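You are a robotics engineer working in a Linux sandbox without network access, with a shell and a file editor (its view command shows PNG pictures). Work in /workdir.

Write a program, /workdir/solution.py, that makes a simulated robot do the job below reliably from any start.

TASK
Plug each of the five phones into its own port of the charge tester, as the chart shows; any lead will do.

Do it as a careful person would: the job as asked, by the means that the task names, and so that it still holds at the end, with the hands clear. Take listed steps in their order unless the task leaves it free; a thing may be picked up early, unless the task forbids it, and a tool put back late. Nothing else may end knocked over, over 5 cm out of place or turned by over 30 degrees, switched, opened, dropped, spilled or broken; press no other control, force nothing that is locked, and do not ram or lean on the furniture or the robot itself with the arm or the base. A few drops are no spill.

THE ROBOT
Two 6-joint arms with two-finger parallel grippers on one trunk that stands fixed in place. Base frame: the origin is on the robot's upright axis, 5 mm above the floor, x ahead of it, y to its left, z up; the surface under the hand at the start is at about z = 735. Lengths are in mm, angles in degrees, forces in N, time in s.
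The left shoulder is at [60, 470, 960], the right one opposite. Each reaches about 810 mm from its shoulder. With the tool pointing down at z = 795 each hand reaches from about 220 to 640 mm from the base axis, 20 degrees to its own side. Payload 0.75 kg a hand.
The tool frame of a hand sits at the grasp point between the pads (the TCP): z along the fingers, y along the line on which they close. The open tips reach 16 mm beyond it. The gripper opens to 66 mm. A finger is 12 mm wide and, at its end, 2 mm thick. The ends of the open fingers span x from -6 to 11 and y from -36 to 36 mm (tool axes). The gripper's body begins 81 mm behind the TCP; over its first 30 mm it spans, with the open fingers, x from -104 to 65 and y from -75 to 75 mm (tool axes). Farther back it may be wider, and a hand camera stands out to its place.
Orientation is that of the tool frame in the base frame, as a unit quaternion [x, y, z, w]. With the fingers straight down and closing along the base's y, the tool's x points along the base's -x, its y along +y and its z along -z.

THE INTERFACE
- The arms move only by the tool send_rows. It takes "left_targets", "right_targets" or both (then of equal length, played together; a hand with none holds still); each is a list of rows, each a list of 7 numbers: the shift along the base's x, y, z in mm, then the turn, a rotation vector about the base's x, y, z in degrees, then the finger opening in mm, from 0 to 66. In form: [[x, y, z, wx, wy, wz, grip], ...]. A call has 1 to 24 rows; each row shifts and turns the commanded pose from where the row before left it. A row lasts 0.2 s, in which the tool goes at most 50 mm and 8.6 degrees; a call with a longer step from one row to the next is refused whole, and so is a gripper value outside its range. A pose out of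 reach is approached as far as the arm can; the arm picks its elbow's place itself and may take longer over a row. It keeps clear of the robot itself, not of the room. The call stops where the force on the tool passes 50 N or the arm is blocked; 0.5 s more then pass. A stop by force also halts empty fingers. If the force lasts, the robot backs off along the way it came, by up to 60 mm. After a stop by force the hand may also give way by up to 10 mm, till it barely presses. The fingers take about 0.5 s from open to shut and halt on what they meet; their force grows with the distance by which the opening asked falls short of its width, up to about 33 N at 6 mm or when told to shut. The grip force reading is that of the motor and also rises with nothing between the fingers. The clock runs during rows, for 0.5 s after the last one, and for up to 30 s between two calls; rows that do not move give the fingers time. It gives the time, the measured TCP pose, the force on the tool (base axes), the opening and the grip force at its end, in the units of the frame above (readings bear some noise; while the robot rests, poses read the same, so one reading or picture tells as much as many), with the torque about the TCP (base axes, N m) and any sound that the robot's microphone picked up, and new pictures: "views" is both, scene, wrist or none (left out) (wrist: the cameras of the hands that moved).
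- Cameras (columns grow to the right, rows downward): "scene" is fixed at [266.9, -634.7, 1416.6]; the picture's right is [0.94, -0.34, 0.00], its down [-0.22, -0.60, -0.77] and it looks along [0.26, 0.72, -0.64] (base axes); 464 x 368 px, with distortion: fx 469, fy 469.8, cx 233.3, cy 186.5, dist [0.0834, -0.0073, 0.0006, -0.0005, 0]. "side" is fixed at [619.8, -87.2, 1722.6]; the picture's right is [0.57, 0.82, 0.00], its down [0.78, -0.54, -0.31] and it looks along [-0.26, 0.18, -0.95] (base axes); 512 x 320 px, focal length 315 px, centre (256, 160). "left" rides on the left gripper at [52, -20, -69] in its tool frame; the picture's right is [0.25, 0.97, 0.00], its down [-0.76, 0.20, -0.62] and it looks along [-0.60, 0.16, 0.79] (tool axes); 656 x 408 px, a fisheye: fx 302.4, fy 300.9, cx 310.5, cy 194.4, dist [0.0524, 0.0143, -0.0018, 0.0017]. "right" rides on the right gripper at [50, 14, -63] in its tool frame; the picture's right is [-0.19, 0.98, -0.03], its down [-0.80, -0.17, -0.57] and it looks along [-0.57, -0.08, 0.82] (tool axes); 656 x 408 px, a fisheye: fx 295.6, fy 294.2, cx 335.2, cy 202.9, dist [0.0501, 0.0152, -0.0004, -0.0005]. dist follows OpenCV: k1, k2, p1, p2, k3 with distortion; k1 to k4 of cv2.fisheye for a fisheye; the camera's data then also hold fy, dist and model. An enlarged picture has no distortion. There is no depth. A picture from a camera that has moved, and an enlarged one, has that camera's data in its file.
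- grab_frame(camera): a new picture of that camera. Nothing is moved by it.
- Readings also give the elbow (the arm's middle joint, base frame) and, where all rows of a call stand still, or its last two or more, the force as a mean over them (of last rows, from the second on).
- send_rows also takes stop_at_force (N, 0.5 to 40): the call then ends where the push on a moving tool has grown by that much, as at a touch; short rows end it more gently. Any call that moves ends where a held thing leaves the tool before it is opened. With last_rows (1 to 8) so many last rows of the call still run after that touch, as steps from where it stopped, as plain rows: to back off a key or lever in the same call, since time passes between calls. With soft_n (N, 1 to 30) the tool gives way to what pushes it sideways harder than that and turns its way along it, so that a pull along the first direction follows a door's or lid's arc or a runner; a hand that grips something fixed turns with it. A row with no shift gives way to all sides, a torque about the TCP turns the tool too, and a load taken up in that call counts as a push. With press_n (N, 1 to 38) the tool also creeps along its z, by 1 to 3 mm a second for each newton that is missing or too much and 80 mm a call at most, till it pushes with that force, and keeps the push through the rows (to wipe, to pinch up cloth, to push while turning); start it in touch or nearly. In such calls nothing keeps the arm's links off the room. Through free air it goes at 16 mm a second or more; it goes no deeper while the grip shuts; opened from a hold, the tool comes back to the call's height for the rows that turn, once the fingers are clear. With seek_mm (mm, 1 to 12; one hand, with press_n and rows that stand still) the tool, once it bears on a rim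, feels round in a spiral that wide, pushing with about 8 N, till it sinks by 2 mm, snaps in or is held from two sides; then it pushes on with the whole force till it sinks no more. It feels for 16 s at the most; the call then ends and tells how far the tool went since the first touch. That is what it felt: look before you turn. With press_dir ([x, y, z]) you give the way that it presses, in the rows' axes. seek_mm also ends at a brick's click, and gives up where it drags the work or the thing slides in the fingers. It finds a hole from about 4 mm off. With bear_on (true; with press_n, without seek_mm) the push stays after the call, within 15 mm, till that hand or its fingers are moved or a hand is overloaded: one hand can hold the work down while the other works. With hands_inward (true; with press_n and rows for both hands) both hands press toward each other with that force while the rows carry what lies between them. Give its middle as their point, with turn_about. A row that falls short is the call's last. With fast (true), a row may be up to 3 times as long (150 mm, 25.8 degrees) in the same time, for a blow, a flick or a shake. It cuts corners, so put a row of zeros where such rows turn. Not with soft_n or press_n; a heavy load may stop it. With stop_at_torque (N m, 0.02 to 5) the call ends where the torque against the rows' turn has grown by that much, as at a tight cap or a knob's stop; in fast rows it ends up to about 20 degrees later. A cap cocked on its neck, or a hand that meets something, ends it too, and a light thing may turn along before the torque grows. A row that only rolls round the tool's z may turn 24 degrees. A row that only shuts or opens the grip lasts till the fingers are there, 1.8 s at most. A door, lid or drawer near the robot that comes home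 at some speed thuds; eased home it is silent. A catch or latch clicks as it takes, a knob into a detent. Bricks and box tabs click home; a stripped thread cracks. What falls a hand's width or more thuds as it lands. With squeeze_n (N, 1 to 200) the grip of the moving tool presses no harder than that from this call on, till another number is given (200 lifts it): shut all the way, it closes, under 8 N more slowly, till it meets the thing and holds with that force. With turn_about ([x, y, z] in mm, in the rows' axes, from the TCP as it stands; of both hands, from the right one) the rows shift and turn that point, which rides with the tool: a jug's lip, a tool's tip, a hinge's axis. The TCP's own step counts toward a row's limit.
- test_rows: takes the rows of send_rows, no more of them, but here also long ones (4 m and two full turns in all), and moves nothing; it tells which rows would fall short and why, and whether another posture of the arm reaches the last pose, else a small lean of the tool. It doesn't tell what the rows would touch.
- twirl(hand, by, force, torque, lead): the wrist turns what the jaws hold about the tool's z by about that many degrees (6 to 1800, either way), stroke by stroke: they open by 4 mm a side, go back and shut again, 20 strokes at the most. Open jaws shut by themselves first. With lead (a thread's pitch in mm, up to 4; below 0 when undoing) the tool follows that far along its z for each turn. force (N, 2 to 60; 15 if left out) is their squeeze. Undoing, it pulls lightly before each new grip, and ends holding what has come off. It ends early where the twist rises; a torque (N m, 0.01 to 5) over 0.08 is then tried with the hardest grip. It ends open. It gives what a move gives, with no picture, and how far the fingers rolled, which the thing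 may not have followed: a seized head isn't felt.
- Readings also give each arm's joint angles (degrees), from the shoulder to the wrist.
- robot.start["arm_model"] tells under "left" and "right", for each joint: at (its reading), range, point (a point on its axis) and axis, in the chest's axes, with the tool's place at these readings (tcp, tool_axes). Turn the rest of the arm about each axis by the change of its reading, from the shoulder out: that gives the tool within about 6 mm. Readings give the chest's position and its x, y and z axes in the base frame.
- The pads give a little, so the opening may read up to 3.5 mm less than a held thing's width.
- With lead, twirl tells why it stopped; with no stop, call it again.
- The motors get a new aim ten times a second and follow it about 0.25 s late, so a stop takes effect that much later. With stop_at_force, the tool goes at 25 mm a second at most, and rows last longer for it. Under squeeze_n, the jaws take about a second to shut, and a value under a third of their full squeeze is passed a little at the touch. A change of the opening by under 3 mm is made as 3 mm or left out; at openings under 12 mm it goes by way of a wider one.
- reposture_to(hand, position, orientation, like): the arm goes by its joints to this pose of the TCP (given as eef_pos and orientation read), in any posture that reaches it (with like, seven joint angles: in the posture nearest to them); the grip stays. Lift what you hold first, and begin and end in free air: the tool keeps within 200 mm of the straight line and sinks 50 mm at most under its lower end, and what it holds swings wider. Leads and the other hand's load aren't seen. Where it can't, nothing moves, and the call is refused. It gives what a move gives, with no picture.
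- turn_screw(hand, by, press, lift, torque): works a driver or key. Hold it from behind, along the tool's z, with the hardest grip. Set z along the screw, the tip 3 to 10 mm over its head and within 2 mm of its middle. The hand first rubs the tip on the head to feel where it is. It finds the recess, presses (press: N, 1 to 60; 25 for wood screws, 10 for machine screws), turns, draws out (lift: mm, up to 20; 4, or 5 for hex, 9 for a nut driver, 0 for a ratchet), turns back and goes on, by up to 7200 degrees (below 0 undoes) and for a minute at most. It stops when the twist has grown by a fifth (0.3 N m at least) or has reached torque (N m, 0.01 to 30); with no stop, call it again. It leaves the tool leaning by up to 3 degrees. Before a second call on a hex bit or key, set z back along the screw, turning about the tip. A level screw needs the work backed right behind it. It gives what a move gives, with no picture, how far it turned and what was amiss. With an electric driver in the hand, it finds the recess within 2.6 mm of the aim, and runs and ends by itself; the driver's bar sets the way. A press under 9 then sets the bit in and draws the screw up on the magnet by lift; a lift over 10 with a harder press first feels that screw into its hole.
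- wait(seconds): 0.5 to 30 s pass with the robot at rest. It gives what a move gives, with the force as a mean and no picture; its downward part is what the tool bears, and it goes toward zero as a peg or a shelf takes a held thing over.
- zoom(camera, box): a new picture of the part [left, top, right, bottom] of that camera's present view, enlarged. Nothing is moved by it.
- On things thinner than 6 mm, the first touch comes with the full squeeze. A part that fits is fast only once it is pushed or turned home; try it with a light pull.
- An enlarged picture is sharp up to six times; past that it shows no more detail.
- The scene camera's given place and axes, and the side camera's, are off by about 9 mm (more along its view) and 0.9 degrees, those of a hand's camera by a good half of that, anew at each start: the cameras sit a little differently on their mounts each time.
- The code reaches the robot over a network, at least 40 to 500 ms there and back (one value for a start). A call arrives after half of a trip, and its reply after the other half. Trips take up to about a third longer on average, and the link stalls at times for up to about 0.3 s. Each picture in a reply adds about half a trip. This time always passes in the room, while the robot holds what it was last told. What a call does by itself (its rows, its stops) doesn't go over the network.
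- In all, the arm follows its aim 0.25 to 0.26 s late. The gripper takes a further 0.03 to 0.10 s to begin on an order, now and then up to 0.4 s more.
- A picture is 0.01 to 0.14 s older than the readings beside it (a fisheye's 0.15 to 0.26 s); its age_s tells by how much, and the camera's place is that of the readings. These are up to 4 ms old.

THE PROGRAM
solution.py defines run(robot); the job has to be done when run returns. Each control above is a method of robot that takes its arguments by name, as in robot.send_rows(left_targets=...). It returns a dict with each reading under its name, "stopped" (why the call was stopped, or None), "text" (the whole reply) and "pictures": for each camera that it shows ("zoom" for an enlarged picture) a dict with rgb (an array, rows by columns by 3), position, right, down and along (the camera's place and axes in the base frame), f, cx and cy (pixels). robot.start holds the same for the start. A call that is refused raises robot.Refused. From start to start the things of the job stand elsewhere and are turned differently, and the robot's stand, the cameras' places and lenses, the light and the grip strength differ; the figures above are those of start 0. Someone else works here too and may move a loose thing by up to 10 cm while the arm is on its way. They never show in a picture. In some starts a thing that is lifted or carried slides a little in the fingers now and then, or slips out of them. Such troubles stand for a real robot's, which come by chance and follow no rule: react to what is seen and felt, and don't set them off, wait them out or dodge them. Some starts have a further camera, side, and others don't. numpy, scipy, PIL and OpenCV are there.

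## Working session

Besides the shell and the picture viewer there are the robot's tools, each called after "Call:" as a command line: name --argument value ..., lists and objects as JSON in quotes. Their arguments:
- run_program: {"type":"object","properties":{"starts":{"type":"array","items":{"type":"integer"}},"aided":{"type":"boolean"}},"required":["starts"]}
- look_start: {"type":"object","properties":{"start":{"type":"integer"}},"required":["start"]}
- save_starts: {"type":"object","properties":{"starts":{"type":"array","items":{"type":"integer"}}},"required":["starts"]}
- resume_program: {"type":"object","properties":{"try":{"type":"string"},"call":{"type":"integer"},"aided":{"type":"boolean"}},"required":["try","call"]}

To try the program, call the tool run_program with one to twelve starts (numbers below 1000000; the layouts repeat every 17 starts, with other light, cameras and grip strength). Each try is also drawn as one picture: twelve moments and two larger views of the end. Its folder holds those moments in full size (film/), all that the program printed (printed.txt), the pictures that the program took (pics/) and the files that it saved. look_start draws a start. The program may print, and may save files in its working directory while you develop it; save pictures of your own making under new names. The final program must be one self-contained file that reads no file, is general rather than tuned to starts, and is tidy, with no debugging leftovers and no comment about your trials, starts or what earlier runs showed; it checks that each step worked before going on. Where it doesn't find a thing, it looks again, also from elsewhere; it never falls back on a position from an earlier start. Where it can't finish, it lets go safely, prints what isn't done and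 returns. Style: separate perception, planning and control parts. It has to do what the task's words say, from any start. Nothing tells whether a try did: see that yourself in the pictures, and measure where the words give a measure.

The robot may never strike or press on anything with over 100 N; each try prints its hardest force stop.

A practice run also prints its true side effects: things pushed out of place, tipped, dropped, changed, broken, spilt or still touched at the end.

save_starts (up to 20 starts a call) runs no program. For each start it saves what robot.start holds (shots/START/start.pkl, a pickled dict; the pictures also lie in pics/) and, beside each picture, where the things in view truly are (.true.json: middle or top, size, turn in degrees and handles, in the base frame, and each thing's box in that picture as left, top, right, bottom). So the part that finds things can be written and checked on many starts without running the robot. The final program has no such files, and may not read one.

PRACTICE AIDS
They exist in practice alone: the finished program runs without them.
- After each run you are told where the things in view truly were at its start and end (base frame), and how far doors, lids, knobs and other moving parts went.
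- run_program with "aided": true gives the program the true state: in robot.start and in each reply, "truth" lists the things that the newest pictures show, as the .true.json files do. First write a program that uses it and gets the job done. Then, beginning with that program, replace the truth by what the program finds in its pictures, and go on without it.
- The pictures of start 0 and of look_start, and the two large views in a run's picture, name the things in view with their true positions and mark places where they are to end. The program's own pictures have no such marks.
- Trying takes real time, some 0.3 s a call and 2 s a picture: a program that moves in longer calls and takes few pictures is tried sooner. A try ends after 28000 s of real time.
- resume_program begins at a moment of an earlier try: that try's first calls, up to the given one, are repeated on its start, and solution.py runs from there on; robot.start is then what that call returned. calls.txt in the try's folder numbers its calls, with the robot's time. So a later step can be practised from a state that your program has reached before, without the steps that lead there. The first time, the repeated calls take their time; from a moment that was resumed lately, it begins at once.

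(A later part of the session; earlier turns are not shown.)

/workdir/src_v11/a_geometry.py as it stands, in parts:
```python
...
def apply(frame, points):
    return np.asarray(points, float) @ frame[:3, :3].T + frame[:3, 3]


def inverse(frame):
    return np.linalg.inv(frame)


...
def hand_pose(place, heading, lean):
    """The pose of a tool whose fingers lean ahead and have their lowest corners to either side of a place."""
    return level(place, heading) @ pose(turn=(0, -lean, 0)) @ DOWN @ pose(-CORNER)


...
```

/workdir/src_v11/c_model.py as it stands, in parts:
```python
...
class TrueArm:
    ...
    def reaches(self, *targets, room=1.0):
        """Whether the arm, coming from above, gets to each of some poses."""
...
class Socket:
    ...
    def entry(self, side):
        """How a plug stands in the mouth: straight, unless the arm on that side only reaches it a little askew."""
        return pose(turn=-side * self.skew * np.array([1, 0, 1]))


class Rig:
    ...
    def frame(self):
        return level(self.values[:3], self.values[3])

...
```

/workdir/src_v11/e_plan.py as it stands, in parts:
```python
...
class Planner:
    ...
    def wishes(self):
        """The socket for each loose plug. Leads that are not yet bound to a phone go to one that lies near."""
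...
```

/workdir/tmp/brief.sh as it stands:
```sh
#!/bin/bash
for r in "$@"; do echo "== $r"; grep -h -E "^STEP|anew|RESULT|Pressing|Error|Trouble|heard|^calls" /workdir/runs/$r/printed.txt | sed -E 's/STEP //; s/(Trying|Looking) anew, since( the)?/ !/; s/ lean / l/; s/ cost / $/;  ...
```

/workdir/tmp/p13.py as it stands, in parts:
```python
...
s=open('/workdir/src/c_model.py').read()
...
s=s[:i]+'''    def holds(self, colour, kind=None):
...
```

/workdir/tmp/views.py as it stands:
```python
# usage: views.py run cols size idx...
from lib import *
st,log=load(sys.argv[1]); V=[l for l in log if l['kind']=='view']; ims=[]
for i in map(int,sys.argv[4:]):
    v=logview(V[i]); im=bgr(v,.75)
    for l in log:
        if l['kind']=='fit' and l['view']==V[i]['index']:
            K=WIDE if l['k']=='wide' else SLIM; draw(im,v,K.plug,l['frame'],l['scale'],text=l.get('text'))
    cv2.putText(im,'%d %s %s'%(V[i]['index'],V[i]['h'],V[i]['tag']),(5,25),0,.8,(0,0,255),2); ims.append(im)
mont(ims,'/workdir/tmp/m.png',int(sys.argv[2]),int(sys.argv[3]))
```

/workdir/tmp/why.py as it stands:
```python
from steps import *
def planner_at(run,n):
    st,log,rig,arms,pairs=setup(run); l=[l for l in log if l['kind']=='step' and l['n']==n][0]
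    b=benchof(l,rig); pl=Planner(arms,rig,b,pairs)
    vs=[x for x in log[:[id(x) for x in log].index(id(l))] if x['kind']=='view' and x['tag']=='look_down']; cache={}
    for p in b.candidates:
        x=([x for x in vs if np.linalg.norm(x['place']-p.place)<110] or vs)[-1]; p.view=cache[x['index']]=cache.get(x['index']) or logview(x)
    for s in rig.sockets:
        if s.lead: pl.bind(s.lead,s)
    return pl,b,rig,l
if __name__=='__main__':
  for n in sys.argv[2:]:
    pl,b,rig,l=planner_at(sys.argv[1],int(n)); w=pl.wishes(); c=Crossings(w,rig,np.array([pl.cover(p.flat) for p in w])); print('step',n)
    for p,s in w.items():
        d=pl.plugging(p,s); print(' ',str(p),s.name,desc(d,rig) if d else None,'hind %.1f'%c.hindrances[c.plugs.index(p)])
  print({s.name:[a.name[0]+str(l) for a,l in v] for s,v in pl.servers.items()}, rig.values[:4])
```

Call:
run_program --starts '[221,222,224,225,226,230,231,232,233,235,236,237]' --aided true

```text
start 221: the program ran to its end; ended at 1804 s after 685 calls; force stops 0; side effects: none; picture: runs/036_start221/film.png
truly, at the start (base frame, mm): white charging lead middle [319.0, 277.0, 737.0]; wide lead plug middle [456.0, 302.0, 739.0], turned -94.0 degrees; slim lead plug middle [438.0, 236.0, 739.0], turned -87.0 degrees; blue charging lead middle [314.0, 185.0, 737.0]; wide lead plug middle [449.0, 151.0, 739.0], turned -108.0 degrees; slim lead plug middle [420.0, 130.0, 739.0], turned -107.0 degrees; black charging lead middle [288.0, 105.0, 737.0]; wide lead plug middle [417.0, 48.0, 739.0], turned -138.0 degrees; slim lead plug middle [363.0, 24.0, 739.0], turned -82.0 degrees; teal charging lead middle [319.0, -61.0, 737.0]; wide lead plug middle [412.0, 19.0, 739.0], turned -75.0 degrees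; slim lead plug middle [461.0, -53.0, 739.0], turned -90.0 degrees; purple charging lead middle [324.0, -180.0, 737.0]; wide lead plug middle [453.0, -175.0, 739.0], turned -100.0 degrees; slim lead plug middle [453.0, -193.0, 739.0], turned -86.0 degrees; cased phone middle [597.0, -120.0, 775.0], turned -82.0 degrees
truly, at the end (base frame, mm): white charging lead middle [387.0, 158.0, 756.0]; wide lead plug middle [490.0, 35.0, 777.0], turned -83.0 degrees; slim lead plug middle [458.0, 300.0, 775.0], turned -82.0 degrees; blue charging lead middle [370.0, 137.0, 751.0]; wide lead plug middle [486.0, 66.0, 776.0], turned -82.0 degrees; slim lead plug middle [468.0, 221.0, 775.0], turned -82.0 degrees; black charging lead middle [380.0, 48.0, 751.0]; wide lead plug middle [498.0, -28.0, 776.0], turned -83.0 degrees; slim lead plug middle [479.0, 141.0, 775.0], turned -82.0 degrees; teal charging lead middle [386.0, -125.0, 751.0]; wide lead plug middle [502.0, -59.0, 776.0], turned -82.0 degrees; slim lead plug middle [514.0, -131.0, 774.0], turned -81.0 degrees; purple charging lead middle [395.0, -122.0, 756.0]; wide lead plug middle [494.0, 3.0, 777.0], turned -82.0 degrees; slim lead plug middle [526.0, -211.0, 774.0], turned -83.0 degrees; cased phone middle [539.0, 311.0, 775.0], turned -82.0 degrees

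start 222: the program ran to its end; ended at 1403 s after 601 calls; force stops 0; side effects: none; picture: runs/036_start222/film.png
truly, at the start (base frame, mm): white charging lead middle [283.0, 240.0, 745.0]; wide lead plug middle [398.0, 160.0, 747.0], turned -102.0 degrees; slim lead plug middle [330.0, 178.0, 745.0], turned -56.0 degrees; blue charging lead middle [365.0, 111.0, 743.0]; wide lead plug middle [504.0, 149.0, 746.0], turned -87.0 degrees; slim lead plug middle [481.0, 84.0, 745.0], turned -72.0 degrees; black charging lead middle [351.0, -79.0, 745.0]; wide lead plug middle [427.0, 22.0, 746.0], turned -62.0 degrees; slim lead plug middle [488.0, -53.0, 745.0], turned -99.0 degrees; teal charging lead middle [344.0, -146.0, 743.0]; wide lead plug middle [462.0, -86.0, 746.0], turned -73.0 degrees; slim lead plug middle [473.0, -129.0, 745.0], turned -73.0 degrees; purple charging lead middle [368.0, -258.0, 743.0]; wide lead plug middle [477.0, -204.0, 746.0], turned -37.0 degrees; slim lead plug middle [499.0, -249.0, 745.0], turned -78.0 degrees; cased phone middle [589.0, -202.0, 782.0], turned -90.0 degrees
truly, at the end (base frame, mm): white charging lead middle [413.0, 103.0, 765.0]; wide lead plug middle [501.0, -34.0, 784.0], turned -90.0 degrees; slim lead plug middle [504.0, 234.0, 782.0], turned -89.0 degrees; blue charging lead middle [392.0, 79.0, 759.0]; wide lead plug middle [501.0, -1.0, 784.0], turned -90.0 degrees; slim lead plug middle [505.0, 153.0, 781.0], turned -90.0 degrees; black charging lead middle [397.0, -17.0, 761.0]; wide lead plug middle [502.0, -99.0, 784.0], turned -90.0 degrees; slim lead plug middle [505.0, 71.0, 782.0], turned -90.0 degrees; teal charging lead middle [378.0, -182.0, 759.0];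 wide lead plug middle [502.0, -132.0, 784.0], turned -89.0 degrees; slim lead plug middle [507.0, -202.0, 781.0], turned -90.0 degrees; purple charging lead middle [387.0, -174.0, 763.0]; wide lead plug middle [501.0, -67.0, 784.0], turned -89.0 degrees; slim lead plug middle [507.0, -283.0, 782.0], turned -90.0 degrees; screenless phone middle [529.0, -490.0, 759.0], turned -108.0 degrees

start 224: the program ran to its end; ended at 1174 s after 505 calls; force stops 0; side effects: none; picture: runs/036_start224/film.png
truly, at the start (base frame, mm): white charging lead middle [404.0, 238.0, 737.0]; wide lead plug middle [508.0, 362.0, 739.0], turned -39.0 degrees; slim lead plug middle [491.0, 266.0, 738.0], turned -26.0 degrees; blue charging lead middle [360.0, 130.0, 738.0]; wide lead plug middle [496.0, 120.0, 739.0], turned -89.0 degrees; slim lead plug middle [476.0, 144.0, 738.0], turned -101.0 degrees; black charging lead middle [298.0, 28.0, 740.0]; wide lead plug middle [416.0, 71.0, 739.0], turned -98.0 degrees; slim lead plug middle [422.0, 26.0, 739.0], turned -111.0 degrees; teal charging lead middle [275.0, -38.0, 738.0]; wide lead plug middle [429.0, -7.0, 739.0], turned -91.0 degrees; slim lead plug middle [364.0, -114.0, 738.0], turned -69.0 degrees; purple charging lead middle [382.0, -205.0, 737.0]; wide lead plug middle [485.0, -127.0, 739.0], turned -55.0 degrees; slim lead plug middle [510.0, -200.0, 738.0], turned -119.0 degrees; cased phone middle [586.0, -125.0, 774.0], turned -90.0 degrees
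truly, at the end (base frame, mm): white charging lead middle [411.0, 181.0, 759.0]; wide lead plug middle [495.0, 46.0, 779.0], turned -90.0 degrees; slim lead plug middle [505.0, 310.0, 774.0], turned -89.0 degrees; blue charging lead middle [388.0, 165.0, 754.0]; wide lead plug middle [494.0, 80.0, 779.0], turned -91.0 degrees; slim lead plug middle [505.0, 231.0, 774.0], turned -90.0 degrees; black charging lead middle [395.0, 67.0, 753.0]; wide lead plug middle [494.0, -23.0, 779.0], turned -89.0 degrees; slim lead plug middle [505.0, 152.0, 774.0], turned -90.0 degrees; teal charging lead middle [375.0, -101.0, 752.0]; wide lead plug middle [495.0, -57.0, 779.0], turned -90.0 degrees; slim lead plug middle [505.0, -126.0, 774.0], turned -90.0 degrees; purple charging lead middle [383.0, -106.0, 756.0]; wide lead plug middle [494.0, 11.0, 779.0], turned -90.0 degrees; slim lead plug middle [505.0, -204.0, 774.0], turned -90.0 degrees; screenless phone middle [495.0, -499.0, 751.0], turned -94.0 degrees

start 225: the program ran to its end; ended at 1541 s after 566 calls; force stops 0; side effects: none; picture: runs/036_start225/film.png
truly, at the start (base frame, mm): white charging lead middle [345.0, 207.0, 744.0]; wide lead plug middle [486.0, 211.0, 746.0], turned -80.0 degrees; slim lead plug middle [459.0, 220.0, 745.0], turned -86.0 degrees; blue charging lead middle [275.0, 96.0, 743.0]; wide lead plug middle [355.0, 150.0, 746.0], turned -91.0 degrees; slim lead plug middle [397.0, 175.0, 745.0], turned -30.0 degrees; black charging lead middle [313.0, -8.0, 747.0]; wide lead plug middle [443.0, 24.0, 746.0], turned -65.0 degrees; slim lead plug middle [428.0, 36.0, 745.0], turned -67.0 degrees; teal charging lead middle [319.0, -29.0, 744.0];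 wide lead plug middle [450.0, -10.0, 746.0], turned -90.0 degrees; slim lead plug middle [448.0, -54.0, 745.0], turned -90.0 degrees; purple charging lead middle [295.0, -136.0, 743.0]; wide lead plug middle [435.0, -107.0, 746.0], turned -76.0 degrees; slim lead plug middle [408.0, -181.0, 745.0], turned -84.0 degrees; cased phone middle [569.0, -113.0, 782.0], turned -90.0 degrees
truly, at the end (base frame, mm): white charging lead middle [398.0, 193.0, 764.0]; wide lead plug middle [484.0, 56.0, 784.0], turned -92.0 degrees; slim lead plug middle [489.0, 324.0, 782.0], turned -90.0 degrees; blue charging lead middle [374.0, 164.0, 759.0]; wide lead plug middle [484.0, 88.0, 783.0], turned -91.0 degrees; slim lead plug middle [488.0, 242.0, 782.0], turned -90.0 degrees; black charging lead middle [387.0, 61.0, 763.0]; wide lead plug middle [484.0, -9.0, 784.0], turned -91.0 degrees; slim lead plug middle [487.0, 159.0, 782.0], turned -89.0 degrees; teal charging lead middle [366.0, -41.0, 759.0]; wide lead plug middle [484.0, -41.0, 783.0], turned -91.0 degrees; slim lead plug middle [485.0, -112.0, 782.0], turned -91.0 degrees; purple charging lead middle [368.0, -85.0, 761.0]; wide lead plug middle [484.0, 24.0, 783.0], turned -91.0 degrees; slim lead plug middle [485.0, -194.0, 782.0], turned -92.0 degrees; screenless phone middle [524.0, -409.0, 759.0], turned -119.0 degrees

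start 226: the program ran to its end; ended at 1383 s after 579 calls; force stops 0; side effects: none; picture: runs/036_start226/film.png
truly, at the start (base frame, mm): white charging lead middle [390.0, 348.0, 743.0]; wide lead plug middle [508.0, 272.0, 746.0], turned -132.0 degrees; slim lead plug middle [454.0, 245.0, 745.0], turned -137.0 degrees; blue charging lead middle [295.0, 141.0, 743.0]; wide lead plug middle [423.0, 140.0, 746.0], turned -118.0 degrees; slim lead plug middle [410.0, 74.0, 745.0], turned -81.0 degrees; black charging lead middle [436.0, 99.0, 744.0]; wide lead plug middle [564.0, 181.0, 746.0], turned -74.0 degrees; slim lead plug middle [548.0, 92.0, 745.0], turned -64.0 degrees; teal charging lead middle [301.0, -56.0, 743.0]; wide lead plug middle [394.0, -56.0, 746.0], turned -125.0 degrees; slim lead plug middle [446.0, -71.0, 745.0], turned -93.0 degrees; purple charging lead middle [328.0, -255.0, 743.0]; wide lead plug middle [453.0, -244.0, 746.0], turned -111.0 degrees; slim lead plug middle [450.0, -336.0, 745.0], turned -105.0 degrees; cased phone middle [552.0, -194.0, 781.0], turned -104.0 degrees
truly, at the end (base frame, mm): white charging lead middle [458.0, 147.0, 762.0]; wide lead plug middle [510.0, -9.0, 783.0], turned -105.0 degrees; slim lead plug middle [580.0, 248.0, 781.0], turned -104.0 degrees; blue charging lead middle [414.0, 42.0, 760.0]; wide lead plug middle [494.0, -71.0, 784.0], turned -105.0 degrees; slim lead plug middle [541.0, 94.0, 781.0], turned -103.0 degrees; black charging lead middle [433.0, 127.0, 757.0]; wide lead plug middle [517.0, 22.0, 784.0], turned -104.0 degrees; slim lead plug middle [560.0, 171.0, 781.0], turned -104.0 degrees; teal charging lead middle [354.0, -125.0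, 758.0]; wide lead plug middle [486.0, -103.0, 783.0], turned -104.0 degrees; slim lead plug middle [473.0, -174.0, 780.0], turned -105.0 degrees; purple charging lead middle [364.0, -119.0, 761.0]; wide lead plug middle [502.0, -40.0, 783.0], turned -104.0 degrees; slim lead plug middle [454.0, -251.0, 781.0], turned -105.0 degrees; screenless phone middle [374.0, -507.0, 758.0], turned -104.0 degrees

start 230: the program ran to its end; ended at 1587 s after 741 calls; force stops 0; side effects: none; picture: runs/036_start230/film.png
truly, at the start (base frame, mm): white charging lead middle [294.0, 201.0, 743.0]; wide lead plug middle [389.0, 187.0, 743.0], turned -128.0 degrees; slim lead plug middle [431.0, 179.0, 744.0], turned -127.0 degrees; blue charging lead middle [373.0, 75.0, 741.0]; wide lead plug middle [507.0, 76.0, 743.0], turned -73.0 degrees; slim lead plug middle [457.0, -12.0, 743.0], turned -158.0 degrees; black charging lead middle [293.0, -28.0, 743.0]; wide lead plug middle [408.0, 65.0, 747.0], turned -23.0 degrees; slim lead plug middle [412.0, -77.0, 743.0], turned -107.0 degrees; teal charging lead middle [307.0, -119.0, 742.0]; wide lead plug middle [450.0, -103.0, 743.0], turned -84.0 degrees; slim lead plug middle [408.0, -186.0, 743.0], turned -103.0 degrees; purple charging lead middle [327.0, -288.0, 741.0]; wide lead plug middle [443.0, -215.0, 743.0], turned -59.0 degrees; slim lead plug middle [456.0, -315.0, 743.0], turned -101.0 degrees; cased phone middle [613.0, 147.0, 778.0], turned -94.0 degrees
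truly, at the end (base frame, mm): white charging lead middle [437.0, 106.0, 763.0]; wide lead plug middle [515.0, -34.0, 779.0], turned -96.0 degrees; slim lead plug middle [537.0, 233.0, 778.0], turned -93.0 degrees; blue charging lead middle [417.0, 89.0, 755.0]; wide lead plug middle [517.0, -4.0, 779.0], turned -94.0 degrees; slim lead plug middle [531.0, 154.0, 778.0], turned -93.0 degrees; black charging lead middle [446.0, -37.0, 768.0]; wide lead plug middle [510.0, -95.0, 779.0], turned -96.0 degrees; slim lead plug middle [525.0, 73.0, 778.0], turned -94.0 degrees; teal charging lead middle [391.0, -126.0, 754.0]; wide lead plug middle [508.0, -126.0, 779.0], turned -94.0 degrees; slim lead plug middle [504.0, -201.0, 778.0], turned -95.0 degrees; purple charging lead middle [390.0, -165.0, 756.0]; wide lead plug middle [512.0, -65.0, 779.0], turned -93.0 degrees; slim lead plug middle [498.0, -281.0, 778.0], turned -95.0 degrees; screenless phone middle [425.0, -573.0, 756.0], turned -85.0 degrees

start 231: the program ran to its end; ended at 1400 s after 574 calls; force stops 0; side effects: none; picture: runs/036_start231/film.png
truly, at the start (base frame, mm): white charging lead middle [370.0, 162.0, 748.0]; wide lead plug middle [426.0, 78.0, 750.0], turned -86.0 degrees; slim lead plug middle [452.0, 64.0, 750.0], turned -170.0 degrees; blue charging lead middle [356.0, -29.0, 748.0]; wide lead plug middle [488.0, 6.0, 750.0], turned -98.0 degrees; slim lead plug middle [477.0, -42.0, 749.0], turned -66.0 degrees; black charging lead middle [285.0, -162.0, 748.0]; wide lead plug middle [395.0, -127.0, 750.0], turned -85.0 degrees; slim lead plug middle [415.0, -152.0, 750.0], turned -82.0 degrees; teal charging lead middle [304.0, -220.0,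 749.0]; wide lead plug middle [437.0, -204.0, 750.0], turned -95.0 degrees; slim lead plug middle [430.0, -248.0, 749.0], turned -92.0 degrees; purple charging lead middle [316.0, -291.0, 750.0]; wide lead plug middle [431.0, -293.0, 750.0], turned -98.0 degrees; slim lead plug middle [451.0, -314.0, 749.0], turned -74.0 degrees; cased phone middle [614.0, 22.0, 785.0], turned -102.0 degrees
truly, at the end (base frame, mm): white charging lead middle [433.0, 7.0, 770.0]; wide lead plug middle [490.0, -142.0, 788.0], turned -102.0 degrees; slim lead plug middle [550.0, 117.0, 785.0], turned -100.0 degrees; blue charging lead middle [408.0, -1.0, 764.0]; wide lead plug middle [496.0, -110.0, 789.0], turned -103.0 degrees; slim lead plug middle [533.0, 38.0, 785.0], turned -101.0 degrees; black charging lead middle [391.0, -110.0, 766.0]; wide lead plug middle [475.0, -205.0, 789.0], turned -104.0 degrees; slim lead plug middle [517.0, -40.0, 785.0], turned -99.0 degrees; teal charging lead middle [366.0, -214.0, 762.0]; wide lead plug middle [470.0, -238.0, 789.0], turned -102.0 degrees; slim lead plug middle [461.0, -309.0, 785.0], turned -102.0 degrees; purple charging lead middle [352.0, -257.0, 765.0]; wide lead plug middle [483.0, -174.0, 789.0], turned -102.0 degrees; slim lead plug middle [445.0, -387.0, 785.0], turned -102.0 degrees; cased phone middle [525.0, -404.0, 785.0], turned -102.0 degrees

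start 232: the program ran to its end; ended at 2475 s after 1039 calls; force stops 0; side effects: none; picture: runs/036_start232/film.png
truly, at the start (base frame, mm): white charging lead middle [443.0, 77.0, 746.0]; wide lead plug middle [539.0, 90.0, 747.0], turned -66.0 degrees; slim lead plug middle [573.0, 56.0, 747.0], turned -101.0 degrees; blue charging lead middle [362.0, 24.0, 745.0]; wide lead plug middle [467.0, -43.0, 747.0], turned -98.0 degrees; slim lead plug middle [459.0, -58.0, 746.0], turned -113.0 degrees; black charging lead middle [373.0, -105.0, 745.0]; wide lead plug middle [505.0, -112.0, 747.0], turned -103.0 degrees; slim lead plug middle [493.0, -155.0, 746.0], turned -103.0 degrees; teal charging lead middle [378.0, -214.0, 746.0]; wide lead plug middle [478.0, -173.0, 747.0], turned -69.0 degrees; slim lead plug middle [523.0, -247.0, 746.0], turned -107.0 degrees; purple charging lead middle [419.0, -289.0, 745.0]; wide lead plug middle [525.0, -359.0, 747.0], turned -143.0 degrees; slim lead plug middle [468.0, -409.0, 746.0], turned 180.0 degrees; cased phone middle [680.0, 5.0, 782.0], turned -102.0 degrees
truly, at the end (base frame, mm): white charging lead middle [501.0, -13.0, 772.0]; wide lead plug middle [560.0, -163.0, 784.0], turned 78.0 degrees; slim lead plug middle [617.0, 99.0, 782.0], turned -101.0 degrees; blue charging lead middle [476.0, -29.0, 762.0]; wide lead plug middle [567.0, -132.0, 783.0], turned -102.0 degrees; slim lead plug middle [600.0, 20.0, 782.0], turned -99.0 degrees; black charging lead middle [459.0, -117.0, 761.0]; wide lead plug middle [548.0, -222.0, 783.0], turned -106.0 degrees; slim lead plug middle [584.0, -57.0, 782.0], turned -100.0 degrees; teal charging lead middle [414.0, -259.0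, 759.0]; wide lead plug middle [542.0, -254.0, 783.0], turned -101.0 degrees; slim lead plug middle [529.0, -327.0, 782.0], turned -102.0 degrees; purple charging lead middle [419.0, -279.0, 762.0]; wide lead plug middle [554.0, -193.0, 783.0], turned -101.0 degrees; slim lead plug middle [513.0, -405.0, 782.0], turned -102.0 degrees; cased phone middle [592.0, -422.0, 782.0], turned -102.0 degrees

start 233: the program ran to its end; ended at 1339 s after 566 calls; force stops 0; side effects: none; picture: runs/036_start233/film.png
truly, at the start (base frame, mm): white charging lead middle [286.0, 121.0, 743.0]; wide lead plug middle [415.0, 152.0, 745.0], turned -75.0 degrees; slim lead plug middle [401.0, 107.0, 745.0], turned -91.0 degrees; blue charging lead middle [373.0, 14.0, 743.0]; wide lead plug middle [510.0, 45.0, 745.0], turned -63.0 degrees; slim lead plug middle [484.0, -38.0, 745.0], turned -98.0 degrees; black charging lead middle [358.0, -60.0, 743.0]; wide lead plug middle [464.0, -60.0, 745.0], turned -113.0 degrees; slim lead plug middle [500.0, -112.0, 745.0], turned -104.0 degrees; teal charging lead middle [321.0, -151.0, 743.0]; wide lead plug middle [457.0, -181.0, 745.0], turned -106.0 degrees; slim lead plug middle [412.0, -238.0, 745.0], turned -113.0 degrees; purple charging lead middle [341.0, -368.0, 743.0]; wide lead plug middle [467.0, -319.0, 745.0], turned -62.0 degrees; slim lead plug middle [466.0, -397.0, 745.0], turned -80.0 degrees; cased phone middle [608.0, 82.0, 782.0], turned -93.0 degrees
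truly, at the end (base frame, mm): white charging lead middle [437.0, 45.0, 769.0]; wide lead plug middle [516.0, -103.0, 781.0], turned -92.0 degrees; slim lead plug middle [527.0, 169.0, 782.0], turned -91.0 degrees; blue charging lead middle [409.0, 15.0, 761.0]; wide lead plug middle [517.0, -72.0, 781.0], turned -94.0 degrees; slim lead plug middle [523.0, 86.0, 782.0], turned -92.0 degrees; black charging lead middle [406.0, -75.0, 758.0]; wide lead plug middle [513.0, -163.0, 781.0], turned -95.0 degrees; slim lead plug middle [518.0, 1.0, 782.0], turned -91.0 degrees; teal charging lead middle [382.0, -233.0, 758.0]; wide lead plug middle [512.0, -195.0, 781.0], turned -92.0 degrees; slim lead plug middle [506.0, -268.0, 782.0], turned -93.0 degrees; purple charging lead middle [391.0, -236.0, 762.0]; wide lead plug middle [515.0, -134.0, 781.0], turned -92.0 degrees; slim lead plug middle [501.0, -351.0, 782.0], turned -93.0 degrees; cased phone middle [587.0, -356.0, 782.0], turned -93.0 degrees

start 235: the program ran to its end; ended at 1396 s after 537 calls; force stops 0; side effects: none; picture: runs/036_start235/film.png
truly, at the start (base frame, mm): white charging lead middle [406.0, 167.0, 751.0]; wide lead plug middle [520.0, 239.0, 753.0], turned -64.0 degrees; slim lead plug middle [538.0, 147.0, 753.0], turned -104.0 degrees; blue charging lead middle [301.0, 105.0, 751.0]; wide lead plug middle [438.0, 67.0, 753.0], turned -129.0 degrees; slim lead plug middle [403.0, 76.0, 753.0], turned -95.0 degrees; black charging lead middle [344.0, -39.0, 756.0]; wide lead plug middle [452.0, 18.0, 754.0], turned -32.0 degrees; slim lead plug middle [463.0, -31.0, 755.0], turned -107.0 degrees; teal charging lead middle [361.0, -49.0, 753.0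]; wide lead plug middle [435.0, -98.0, 754.0], turned -138.0 degrees; slim lead plug middle [462.0, -173.0, 753.0], turned -136.0 degrees; purple charging lead middle [325.0, -315.0, 751.0]; wide lead plug middle [414.0, -250.0, 753.0], turned -84.0 degrees; slim lead plug middle [447.0, -252.0, 753.0], turned -65.0 degrees; cased phone middle [626.0, 136.0, 789.0], turned -96.0 degrees
truly, at the end (base frame, mm): white charging lead middle [451.0, 100.0, 771.0]; wide lead plug middle [526.0, -43.0, 788.0], turned -96.0 degrees; slim lead plug middle [552.0, 226.0, 789.0], turned -94.0 degrees; blue charging lead middle [428.0, 77.0, 766.0]; wide lead plug middle [529.0, -13.0, 788.0], turned -96.0 degrees; slim lead plug middle [544.0, 145.0, 789.0], turned -96.0 degrees; black charging lead middle [429.0, -2.0, 766.0]; wide lead plug middle [519.0, -103.0, 788.0], turned -96.0 degrees; slim lead plug middle [535.0, 64.0, 789.0], turned -96.0 degrees; teal charging lead middle [387.0, -155.0, 766.0]; wide lead plug middle [516.0, -133.0, 788.0], turned -96.0 degrees; slim lead plug middle [506.0, -208.0, 789.0], turned -96.0 degrees; purple charging lead middle [395.0, -168.0, 769.0]; wide lead plug middle [522.0, -73.0, 788.0], turned -95.0 degrees; slim lead plug middle [498.0, -289.0, 789.0], turned -96.0 degrees; screenless phone middle [498.0, -501.0, 765.0], turned -127.0 degrees

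start 236: the program ran to its end; ended at 4962 s after 1994 calls; force stops 1, the hardest at 50 N; side effects: none; picture: runs/036_start236/film.png
truly, at the start (base frame, mm): white charging lead middle [350.0, 361.0, 732.0]; wide lead plug middle [476.0, 421.0, 735.0], turned -87.0 degrees; slim lead plug middle [474.0, 351.0, 734.0], turned -50.0 degrees; blue charging lead middle [355.0, 176.0, 735.0]; wide lead plug middle [456.0, 254.0, 736.0], turned -17.0 degrees; slim lead plug middle [437.0, 240.0, 734.0], turned 5.0 degrees; black charging lead middle [346.0, 117.0, 734.0]; wide lead plug middle [454.0, 172.0, 735.0], turned -29.0 degrees; slim lead plug middle [470.0, 139.0, 734.0], turned -62.0 degrees; teal charging lead middle [298.0, 81.0, 734.0]; wide lead plug middle [433.0, 89.0, 735.0], turned -95.0 degrees; slim lead plug middle [422.0, 49.0, 735.0], turned -96.0 degrees; purple charging lead middle [379.0, 12.0, 733.0]; wide lead plug middle [509.0, -13.0, 735.0], turned -109.0 degrees; slim lead plug middle [493.0, -54.0, 734.0], turned -109.0 degrees; cased phone middle [623.0, -12.0, 772.0], turned -87.0 degrees
truly, at the end (base frame, mm): white charging lead middle [431.0, 283.0, 754.0]; wide lead plug middle [525.0, 151.0, 774.0], turned -87.0 degrees; slim lead plug middle [514.0, 420.0, 772.0], turned -86.0 degrees; blue charging lead middle [431.0, 229.0, 749.0]; wide lead plug middle [523.0, 184.0, 774.0], turned -87.0 degrees; slim lead plug middle [518.0, 335.0, 771.0], turned -84.0 degrees; black charging lead middle [427.0, 155.0, 750.0]; wide lead plug middle [529.0, 85.0, 774.0], turned -88.0 degrees; slim lead plug middle [523.0, 252.0, 772.0], turned -84.0 degrees; teal charging lead middle [379.0,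 58.0, 742.0]; wide lead plug middle [531.0, 51.0, 774.0], turned -87.0 degrees; slim lead plug middle [453.0, -21.0, 737.0], turned -87.0 degrees; purple charging lead middle [418.0, 1.0, 752.0]; wide lead plug middle [527.0, 118.0, 774.0], turned -86.0 degrees; slim lead plug middle [543.0, -100.0, 771.0], turned -88.0 degrees; screenless phone middle [565.0, -378.0, 746.0], turned -89.0 degrees

start 237: the program ran to its end; ended at 1266 s after 535 calls; force stops 0; side effects: none; picture: runs/036_start237/film.png
truly, at the start (base frame, mm): white charging lead middle [370.0, 178.0, 747.0]; wide lead plug middle [504.0, 226.0, 748.0], turned -63.0 degrees; slim lead plug middle [482.0, 170.0, 747.0], turned -66.0 degrees; blue charging lead middle [386.0, 113.0, 746.0]; wide lead plug middle [528.0, 118.0, 748.0], turned -97.0 degrees; slim lead plug middle [471.0, 7.0, 747.0], turned -140.0 degrees; black charging lead middle [293.0, 45.0, 745.0]; wide lead plug middle [413.0, -43.0, 748.0], turned -137.0 degrees; slim lead plug middle [344.0, -49.0, 747.0], turned -145.0 degrees; teal charging lead middle [300.0, -122.0, 745.0]; wide lead plug middle [395.0, -112.0, 748.0], turned -124.0 degrees; slim lead plug middle [440.0, -118.0, 747.0], turned -56.0 degrees; purple charging lead middle [281.0, -169.0, 747.0]; wide lead plug middle [421.0, -178.0, 748.0], turned -86.0 degrees; slim lead plug middle [364.0, -267.0, 747.0], turned -138.0 degrees; cased phone middle [518.0, -233.0, 782.0], turned -105.0 degrees
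truly, at the end (base frame, mm): white charging lead middle [433.0, 100.0, 767.0]; wide lead plug middle [481.0, -51.0, 783.0], turned -105.0 degrees; slim lead plug middle [550.0, 207.0, 782.0], turned -101.0 degrees; blue charging lead middle [406.0, 85.0, 761.0]; wide lead plug middle [488.0, -22.0, 783.0], turned -105.0 degrees; slim lead plug middle [531.0, 131.0, 782.0], turned -102.0 degrees; black charging lead middle [388.0, 2.0, 760.0]; wide lead plug middle [466.0, -108.0, 782.0], turned -106.0 degrees; slim lead plug middle [511.0, 55.0, 782.0], turned -104.0 degrees; teal charging lead middle [327.0, -147.0, 760.0]; wide lead plug middle [458.0, -137.0, 783.0], turned -105.0 degrees; slim lead plug middle [440.0, -213.0, 782.0], turned -105.0 degrees; purple charging lead middle [333.0, -157.0, 763.0]; wide lead plug middle [474.0, -80.0, 783.0], turned -105.0 degrees; slim lead plug middle [420.0, -288.0, 782.0], turned -105.0 degrees; cased phone middle [498.0, -309.0, 782.0], turned -105.0 degrees
```

```bash
cd /workdir; grep -h RESULT runs/036_*/printed.txt | cut -c1-70; W=100 tmp/brief.sh 036_start236 | head -48; W=100 tmp/brief.sh 036_start232 | tail -32
```

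```text
RESULT empty [] steps 24 sweeps 1 [('blue', 'blue'), ('white', 'white'
RESULT empty [] steps 22 sweeps 1 [('blue', 'blue'), ('white', 'white'
RESULT empty [] steps 17 sweeps 1 [('blue', 'blue'), ('white', 'white'
RESULT empty [] steps 19 sweeps 2 [('blue', 'blue'), ('white', 'white'
RESULT empty [] steps 21 sweeps 1 [('black', 'black'), ('white', 'whit
RESULT empty [] steps 25 sweeps 1 [('blue', 'blue'), ('white', 'white'
RESULT empty [] steps 18 sweeps 1 [('blue', 'blue'), ('white', 'white'
RESULT empty [] steps 44 sweeps 2 [('blue', 'blue'), ('white', 'white'
RESULT empty [] steps 18 sweeps 2 [('blue', 'blue'), ('white', 'white'
RESULT empty [] steps 17 sweeps 1 [('blue', 'blue'), ('white', 'white'
RESULT empty ['the phone for port 5'] steps 62 sweeps 5 [('blue', 'blu
RESULT empty [] steps 19 sweeps 1 [('blue', 'blue'), ('white', 'white'
== 036_start236
0 v40 purple-s.76 (-53,-170,-21) r b l28 $2.8>ph3
1 v46 white-w.86 (-46,305,0) l b l10 $2.8>(-64,343,16)
2 v50 white-s.79 (-50,236,29) l b l22 $0.3>ph2
3 v57 purple-w.81 (-36,-129,-27) l b l34 $7.5>(-78,-184,-49)
4 v62 green-s.82 (-131,-93,8) r body@0 l34 [16.  4.] $6.0>ph5
 ! a finger did not get down beside the green slim plug.
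5 v68 green-s.87 (-137,-95,10) l cord@-97 l0 $7.6>(-173,-138,10)
6 v70 green-s.83 (-182,-135,34) r body@0 l40 [16.  4.] $3.5>ph5
7 v75 green-w.91 (-105,-21,-15) l b l28 $6.5>p5
8 v81 blue-s.84 (-95,130,86) l body@0 l28 [16.  1.] $7.3>ph1
 ! a finger did not get down beside the blue slim plug.
9 v84 blue-s.89 (-94,130,86) l body@0 l22 [16.  3.] $7.4>ph1
10 v91 black-s.76 (-39,29,62) l b l16 $5.3>ph4
11 v96 black-w.68 (-5,97,21) l cord@-36 l12 $3.3>(-24,101,22)
12 v97 black-w.81 (-28,104,6) l b l40 $3.2>p4 SKEW15
13 v103 white-w.85 (-55,347,3) l b l16 $2.6>p2
14 v115 purple-w.55 (-30,-135,-41) l cord@-129 l12 $16.7>(-57,-161,-41)
 P ph 5 home.
 P ph 5 home.
 ! right arm cannot reach.
 P ph 5 home.
 ! right arm cannot reach.
15 v138 purple-w.91 (-100,-97,27) l b l22 $1.5>p3
 P ph 5 home.
 ! right arm cannot reach.
 P ph 5 home.
 ! right arm cannot reach.
 P ph 5 home.
 ! right arm cannot reach.
16 v166 blue-w.63 (-8,216,63) l cord@-49 l12 $6.8>(-31,189,61)
 ! fingers closed to 0.0 mm on the blue wide plug.
17 v175 blue-w.72 (-6,210,68) l cord@-65 l25 $13.7>(-19,197,68)
18 v180 blue-w.89 (-27,185,50) l cord@-35 l38 $6.7>(-45,181,56)
19 v183 blue-w.95 (-50,179,46) l body@-7 l28 $1.6>p1
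 P ph 5 home.
 ! right arm cannot reach.
 P ph 5 home.
 P ph 5 home.
 ! right arm cannot reach.
 P ph 5 home.
 ! right arm cannot reach.
 P ph 5 home.
   [call 939] ['heard: thud']
 P ph 5 home.
 ! right arm cannot reach.
 P ph 5 home.
 ! right arm cannot reach.
 ! fingers closed to 15.2 mm on the white wide plug.
26 v184 white-w.76 (-148,11,-91) r b l22 $4.0>p2
 ! fingers closed to 15.2 mm on the white wide plug.
27 v187 white-w.76 (-148,11,-91) r b l34 $6.5>p2
 ! fingers closed to 15.5 mm on the white wide plug.
28 v190 white-w.77 (-148,11,-90) r b l16 $9.0>p2
 ! fingers closed to 15.5 mm on the white wide plug.
29 v193 white-w.76 (-147,12,-90) r b l28 $12.5>p2
 ! fingers closed to 15.2 mm on the white wide plug.
30 v196 white-w.75 (-146,12,-90) r b l22 $15.0>p2
 ! fingers closed to 15.2 mm on the white wide plug.
31 v199 white-w.76 (-147,11,-90) r b l34 $17.5>p2
 ! fingers closed to 15.2 mm on the white wide plug.
32 v203 white-w.75 (-146,13,-88) r b l16 $20.0>p2
 ! fingers closed to 15.2 mm on the white wide plug.
33 v207 white-w.76 (-145,13,-88) r b l10 $22.5>p2
 ! fingers closed to 15.2 mm on the white wide plug.
34 v211 white-w.75 (-144,13,-87) r b l28 $26.0>p2
 ! fingers closed to 15.2 mm on the white wide plug.
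35 v215 white-w.78 (-144,13,-87) r b l22 $28.5>p2
 ! fingers closed to 15.2 mm on the white wide plug.
36 v219 white-w.77 (-143,13,-87) r b l34 $31.0>p2
 ! fingers closed to 15.2 mm on the white wide plug.
37 v223 white-w.75 (-141,14,-86) r b l16 $33.4>p2
 ! fingers closed to 15.2 mm on the white wide plug.
38 v227 white-w.75 (-141,15,-86) r b l10 $36.3>p2
 ! fingers closed to 15.5 mm on the white wide plug.
39 v231 white-w.74 (-140,15,-86) r body@0 l28 $39.4>p2
 ! fingers closed to 15.5 mm on the white wide plug.
40 v235 white-w.76 (-140,16,-85) r body@0 l22 $42.2>p2
RESULT empty [] steps 44 sweeps 2
calls 1039 real 3819 cpu 703 sim 2475
```

```bash
cd /workdir && ls -l --time-style=full-iso runs/036_*/printed.txt | awk '{print $6,substr($7,1,8),$9}' | sort | sed -n '1p;$p'; grep -h "^calls" runs/036_*/printed.txt | tr '\n' '|'; echo; W=100 tmp/brief.sh 036_start232 | sed -n 12,26p; grep -E "width" runs/036_start232/printed.txt | awk '{printf "%s/%s ",$2,$4}'; echo; sed -n '/^STEP 40/,$p' runs/036_start232/printed.txt | head -12 | cut -c1-170; head -1 runs/036_start232/printed.txt
```

```text
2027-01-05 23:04:57 runs/036_start224/printed.txt
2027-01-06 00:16:58 runs/036_start236/printed.txt
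calls 685 real 2644 cpu 327 sim 1803|calls 601 real 2179 cpu 259 sim 1403|calls 505 real 2085 cpu 320 sim 1174|calls 566 real 2533 cpu 391 sim 1541|calls 579 real 2375 cpu 361 sim 1382|calls 741 real 2914 cpu 333 sim 1587|calls 574 real 2307 cpu 297 sim 1400|calls 1039 real 3819 cpu 703 sim 2475|calls 566 real 2329 cpu 384 sim 1339|calls 537 real 2165 cpu 277 sim 1396|calls 1994 real 6439 cpu 1558 sim 4962|calls 535 real 2130 cpu 283 sim 1266|
9 v95 purple-w.85 (-118,-244,-88) r b l22 $9.7>p3
10 v102 blue-w.89 (-114,124,-9) r b l22 $7.2>(-190,105,-60)
11 v106 black-s.80 (-77,25,-1) r b l45 $2.9>ph4
12 v113 black-w.78 (-56,31,-25) r b l28 $7.2>p4
13 v118 blue-w.91 (-154,111,-40) r b l22 $2.8>p1
14 v124 white-w.77 (-182,371,113) l b l10 $8.0>(-134,273,54)
15 v129 white-w.68 (-131,308,92) l b l34 $13.9>(-190,69,-174)
16 v133 white-w.47 (-190,69,-138) r body@0 l22 [4. 9.] $9.3>(-190,105,-171)
 ! fingers closed to 15.5 mm on the white wide plug.
17 v138 white-w.56 (-190,64,-131) r body@0 l10 [5. 8.] $11.8>(-190,105,-168)
 ! fingers closed to 15.8 mm on the white wide plug.
18 v144 white-w.59 (-188,63,-130) r body@0 l0 [5. 9.] $17.2>(-190,105,-169)
 ! fingers closed to 15.8 mm on the white wide plug.
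19 v151 white-w.80 (-188,59,-129) r body@0 l0 [2. 9.] $22.7>(-148,9,-107)
 ! fingers closed to 15.8 mm on the white wide plug.
2.0/-0.55 10.9/0.25 14.5/0.08 10.9/0.25 10.6/-0.05 14.5/0.08 10.6/-0.05 14.5/0.08 14.5/0.08 14.5/0.08 10.9/0.25 14.5/0.08 14.5/0.08 14.5/0.08 14.5/0.08 15.5/1.08 15.8/1.38 15.8/1.38 15.8/1.38 0.0/-2.55 15.5/1.08 15.5/1.08 0.0/-2.55 14.9/0.48 15.2/0.78 15.2/0.78 15.5/1.08 15.5/1.08 15.2/0.78 15.2/0.78 15.2/0.78 15.2/0.78 15.2/0.78 15.2/0.78 15.2/0.78 15.2/0.78 15.2/0.78 15.5/1.08 15.5/1.08 14.9/0.48 
STEP 40 c982 v235 white wide 0.76 (-140,16,-85) r body@0 lean 22 [16. 16.] cost 42.2 -> port 2
   OVERHUNG
   lying 235 q 0.68/1 [ 0.12  0.93 -0.24 -0.98 -0.43 -0.57]
   lying 236 q 0.66/1 [ 0.24 -0.11 -0.18 -0.24 -1.04  0.12]
   landed -0.3 miss [-2.97  0.58] plug z 0.3
   width 14.9 excess 0.48
   held 237 q 0.49/7 [-0.75  0.17 -0.08  2.44  1.72 -0.34] ('wide', [537.0, -155.0, 781.0], 168.0, 89)
   mouth 237 True [-0.   -0.26 -0.2 ]
   touch aim [-0.  0.] (-10.2 0.9 -1.3) (-3.7 -0.2 -0.1) (1.0 1.0 0.3)
   press True 3N(1.5 1.5 0.2) 8N(3.0 1.1 -0.1) 8N(3.2 1.2 -0.0) 13N(7.1 1.1 0.1) 13N(9.3 1.1 0.0)* (9.3 0.5 0.0)
   seat 238 port 2 [ 0.65  0.24 -0.4   0.48  2.04 -0.03] True
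   seat 239 port 4 [-0.29  0.64  0.18 -0.32 -1.12 -3.66] True
rig [ 566.22 -189.44  785.32  -11.05   30.95    2.54   -0.28] table 744.7 chart [219, 299, -216, 139, -136]
```

```bash
cd /workdir && sed -n '/^STEP 13/,/^STEP 16/p' runs/036_start236/printed.txt | tail -n +9 | cut -c1-150 | head -50; cd tmp; python3 views.py 036_start236 4 330 110 113 114 115 116 117 121 137
```

```text
   press True 3N(3.0 0.8 -0.3) 3N(4.3 0.4 -0.6) 3N(5.1 0.1 -0.6) 8N(8.7 0.2 -0.4) 8N(9.3 0.3 -1.0) 13N(11.3 0.0 -1.0)* (10.9 0.0 -0.8)
   seat 106 port 2 [ 0.73 -0.01  0.06 -0.13 -0.27 -0.07] True
  top 107 pur-w!:0.33 pur-w!:0.32
  top 108 pur-w:0.42 blu-w:0.29
  top 109 blu-w!:0.30
  top 110 blu-w:0.64 blu-w!:0.34
  top 111 blu-w:0.44
  top 112 
  top 113 pur-w:0.55
  top 114 blu-w:0.64 yel-s:0.33 blu-w:0.47 red-s:0.30
STEP 14 c489 v115 purple wide 0.55 (-30,-135,-41) l cord@-129 lean 12 [16. 16.] cost 16.7 -> REST(-57,-161,-41)
   OVERHUNG
   landed -0.0 miss [ 0.76 -0.25] plug z 0.0
   width 2.2 excess -0.35
   seat 115 the phone for port 5 None False
   stray 116 q 0.63 [-89.28   2.43 -24.77  -2.01 -15.37  -2.98]
Pressing the plug in the phone for port 5 home.
   width 11.5 excess 0.32
   held 118 q 0.56/7 [-0.11  0.07 -0.28 -0.07  2.17 -1.38] ('slim', [449.0, -19.0, 743.0], 2.0, 104)
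   press False (-81.9 -0.3 0.2)
   seat 119 the phone for port 5 None False
   stray 120 q 0.63 [-89.3    0.71 -25.99  -1.99 -15.54  -0.09]
Pressing the plug in the phone for port 5 home.
   width 11.2 excess 0.02
   held 122 q 0.60/1 [-0.15  0.04  0.56 -0.19  0.41  0.64] ('slim', [449.0, -21.0, 743.0], 4.0, 105)
Looking anew, since the right arm cannot reach.
   seat 123 the phone for port 5 None False
   stray 124 q 0.62 [-89.32   2.19 -28.32  -2.43 -13.15  -1.27]
Pressing the plug in the phone for port 5 home.
   width 11.2 excess 0.02
   held 126 q 0.60/1 [-0.33  0.01  0.72  0.33  1.09  0.34] ('slim', [449.0, -21.0, 741.0], 3.0, 102)
Looking anew, since the right arm cannot reach.
   seat 127 the phone for port 5 None False
   stray 128 q 0.63 [-88.45   0.18 -31.68  -1.12 -11.88   0.04]
  top 130 pur-w:0.73 pur-w:0.52
  top 131 pur-w:0.55
  top 132 pur-w:0.91
  top 133 
  top 134 blu-w:0.70 blu-w!:0.31 blu-w!:0.34
  top 135 blu-w:0.67
  top 136 
  top 137 pur-w:0.91
STEP 15 c583 v138 purple wide 0.91 (-100,-97,27) l body@-3 lean 22 [16. 16.] cost 1.5 -> port 3
   OVERHUNG
   lying 138 q 0.69/1 [-0.6   0.37 -0.26 -0.62  1.87 -0.7 ]
   lying 139 q 0.65/1 [-0.31  0.01  0.36  0.23  1.23  0.35]
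   landed 0.8 miss [ 1.51 -0.77] plug z 0.1
   width 15.8 excess 0.14
   held 140 q 0.65/1 [ 0.46  0.14  0.23  0.24 -0.73  0.31] ('wide', [503.0, 108.0, 773.0], 3.0, 91)
   mouth 140 True [ 0.   -0.12  0.12]
```

View /workdir/tmp/m.png

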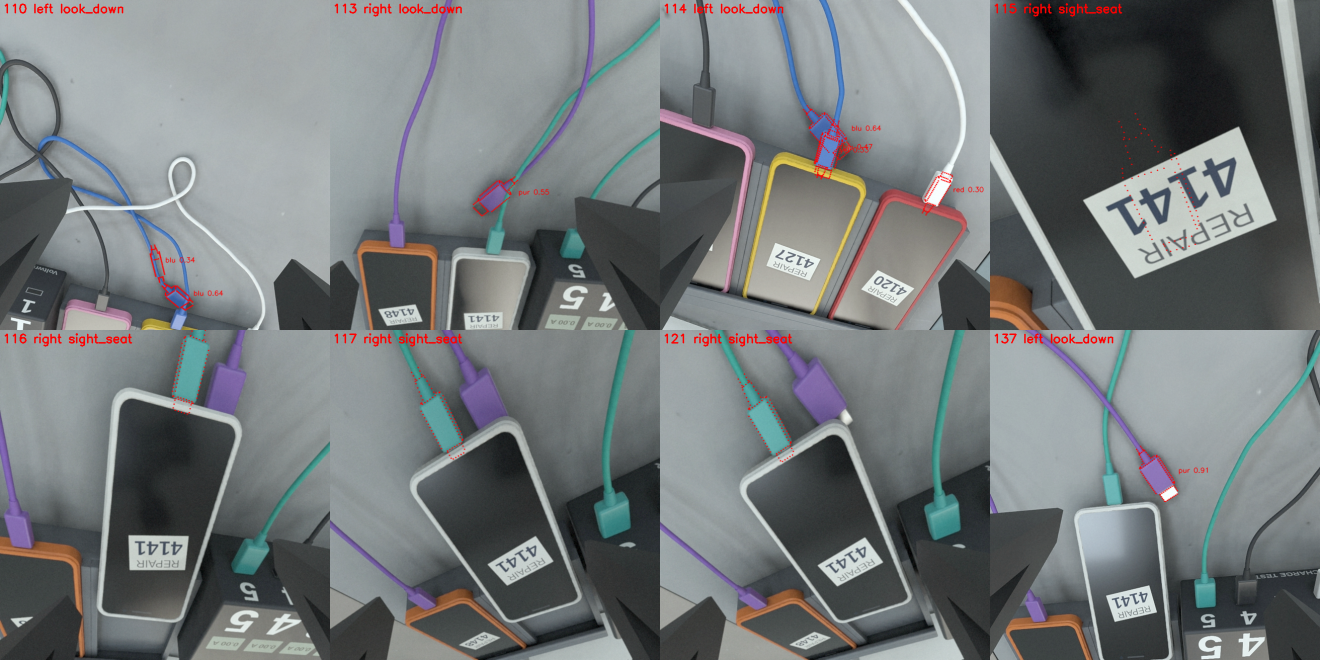

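```bash
cd /workdir/tmp && python3 - <<'E'
import sys; sys.argv=['x']
from why import *
pl,b,rig,l=planner_at('036_start236',14); R=lambda p: apply(inverse(rig.frame),p)[...,:2].round().astype(int).tolist()
for p in pl.wishes(): print(p,R(p.place),p.perched,R(p.cord[::3]))
print('arrow',R(np.array(l['arrow'])))
S=[s for s in rig.phones if s.lead=='green'][0]; print(R(b.hanging[S][::3]))
print([(a.name[0],le,[bool(a.model.reaches(S.frame@S.entry(a.side)@hand_pose((x,0,-4),0,le))) for x in (-12,-60,-105)]) for a,le in pl.servers[S]],S.skew)
E
grep -n "def reaches" -B22 -A32 ../src/c_model.py | sed -n 1,60p
```

```text
purple wide plug [-31, -136] False [[-46, -122], [-68, -112], [-90, -102], [-112, -92], [-130, -77], [-146, -60], [-166, -46]]
arrow [[-141, -65], [-192, -121]]
[[-27, -135], [-50, -130], [-71, -119], [-91, -105], [-112, -94], [-130, -77], [-146, -60], [-165, -46], [-185, -32]]
[('r', 28, [True, True, True]), ('r', 34, [True, True, True]), ('r', 40, [True, True, True]), ('r', 45, [True, True, True])] 0
35-        return self.chain.forward(angles + self.offsets(angles)) @ self.fingers
36-
37-    def sensitivity(self, angles, spot):
38-        """The shift of a spot in the tool's frame for a unit of each error."""
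39-        links = angles + self.offsets(angles)
40-        axes = self.chain.forward(links)[:3, :3]
41-        return np.c_[self.chain.jacobian(links, spot)[:3] @ self.effects(angles), axes,
42-                     axes @ np.radians(np.cross(np.eye(3), spot)).T]
43-
44-    def solve(self, target, near, room=0.0):
45-        """The motor angles for a true pose, or None where that is out of reach or the wrist nearly straight."""
46-        links = self.chain.solve(target @ inverse(self.fingers), near)
47-        if links is None:
48-            return None
49-        angles = links - self.offsets(links - self.offsets(links))
50-        return angles if self.room(angles) > room else None
51-
52-    def room(self, angles):
53-        """How far the joints are from the ends of their ways, and the hand from the trunk, where 1 is ample."""
54-        ahead = (apply(self.chain.forward(angles), (0, 0, -60)) - self.NEAREST_TO_TRUNK) @ (1, 0, 0.45)
55-        return min(ahead / 10, *(np.minimum(angles - self.low, self.high - angles) / self.ROOM))
56-
57:    def reaches(self, *targets, room=1.0):
58-        """Whether the arm, coming from above, gets to each of some poses."""
59-        if max(map(self.span, targets)) > self.stretch:
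60-            return False
61-        angles = self.chain.zero
62-        for target in targets:
63-            angles = self.line(angles, target, 200)[-1]
64-            if angles is None or self.room(angles) < room:
65-                return False
66-        return True
67-
68-    def line(self, angles, target, step, righting=0.0):
69-        """Motor angles along a straight line to a true pose, with None where it is out of reach.
70-
71-        Half way along, the tool gives up a share of its lean, which keeps the wrist from straightening.
72-        """
73-        start, line = self.tool(angles), []
74-        change = difference(target, start)
75-        count = int(max(np.linalg.norm(change[:3]), 4.5 * np.linalg.norm(change[3:])) / step) + 1
76-        for part in np.arange(1, count + 1) / count:
77-            between = pose(turn=change[3:] * part) @ start
78-            lean = np.degrees(np.cross((0, 0, -1), between[:3, 2]))
79-            between = pose(turn=-lean * righting * 4 * part * (1 - part)) @ between
80-            between[:3, 3] = start[:3, 3] + change[:3] * part
81-            line.append(self.solve(between, angles))
82-            angles = angles if line[-1] is None else line[-1]
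83-        return line
84-
85-    def path(self, angles, targets, step):
86-        """Motor angles along straight lines through true poses, or None."""
87-        path = [angles]
88-        for target in targets:
89-            best = []
```

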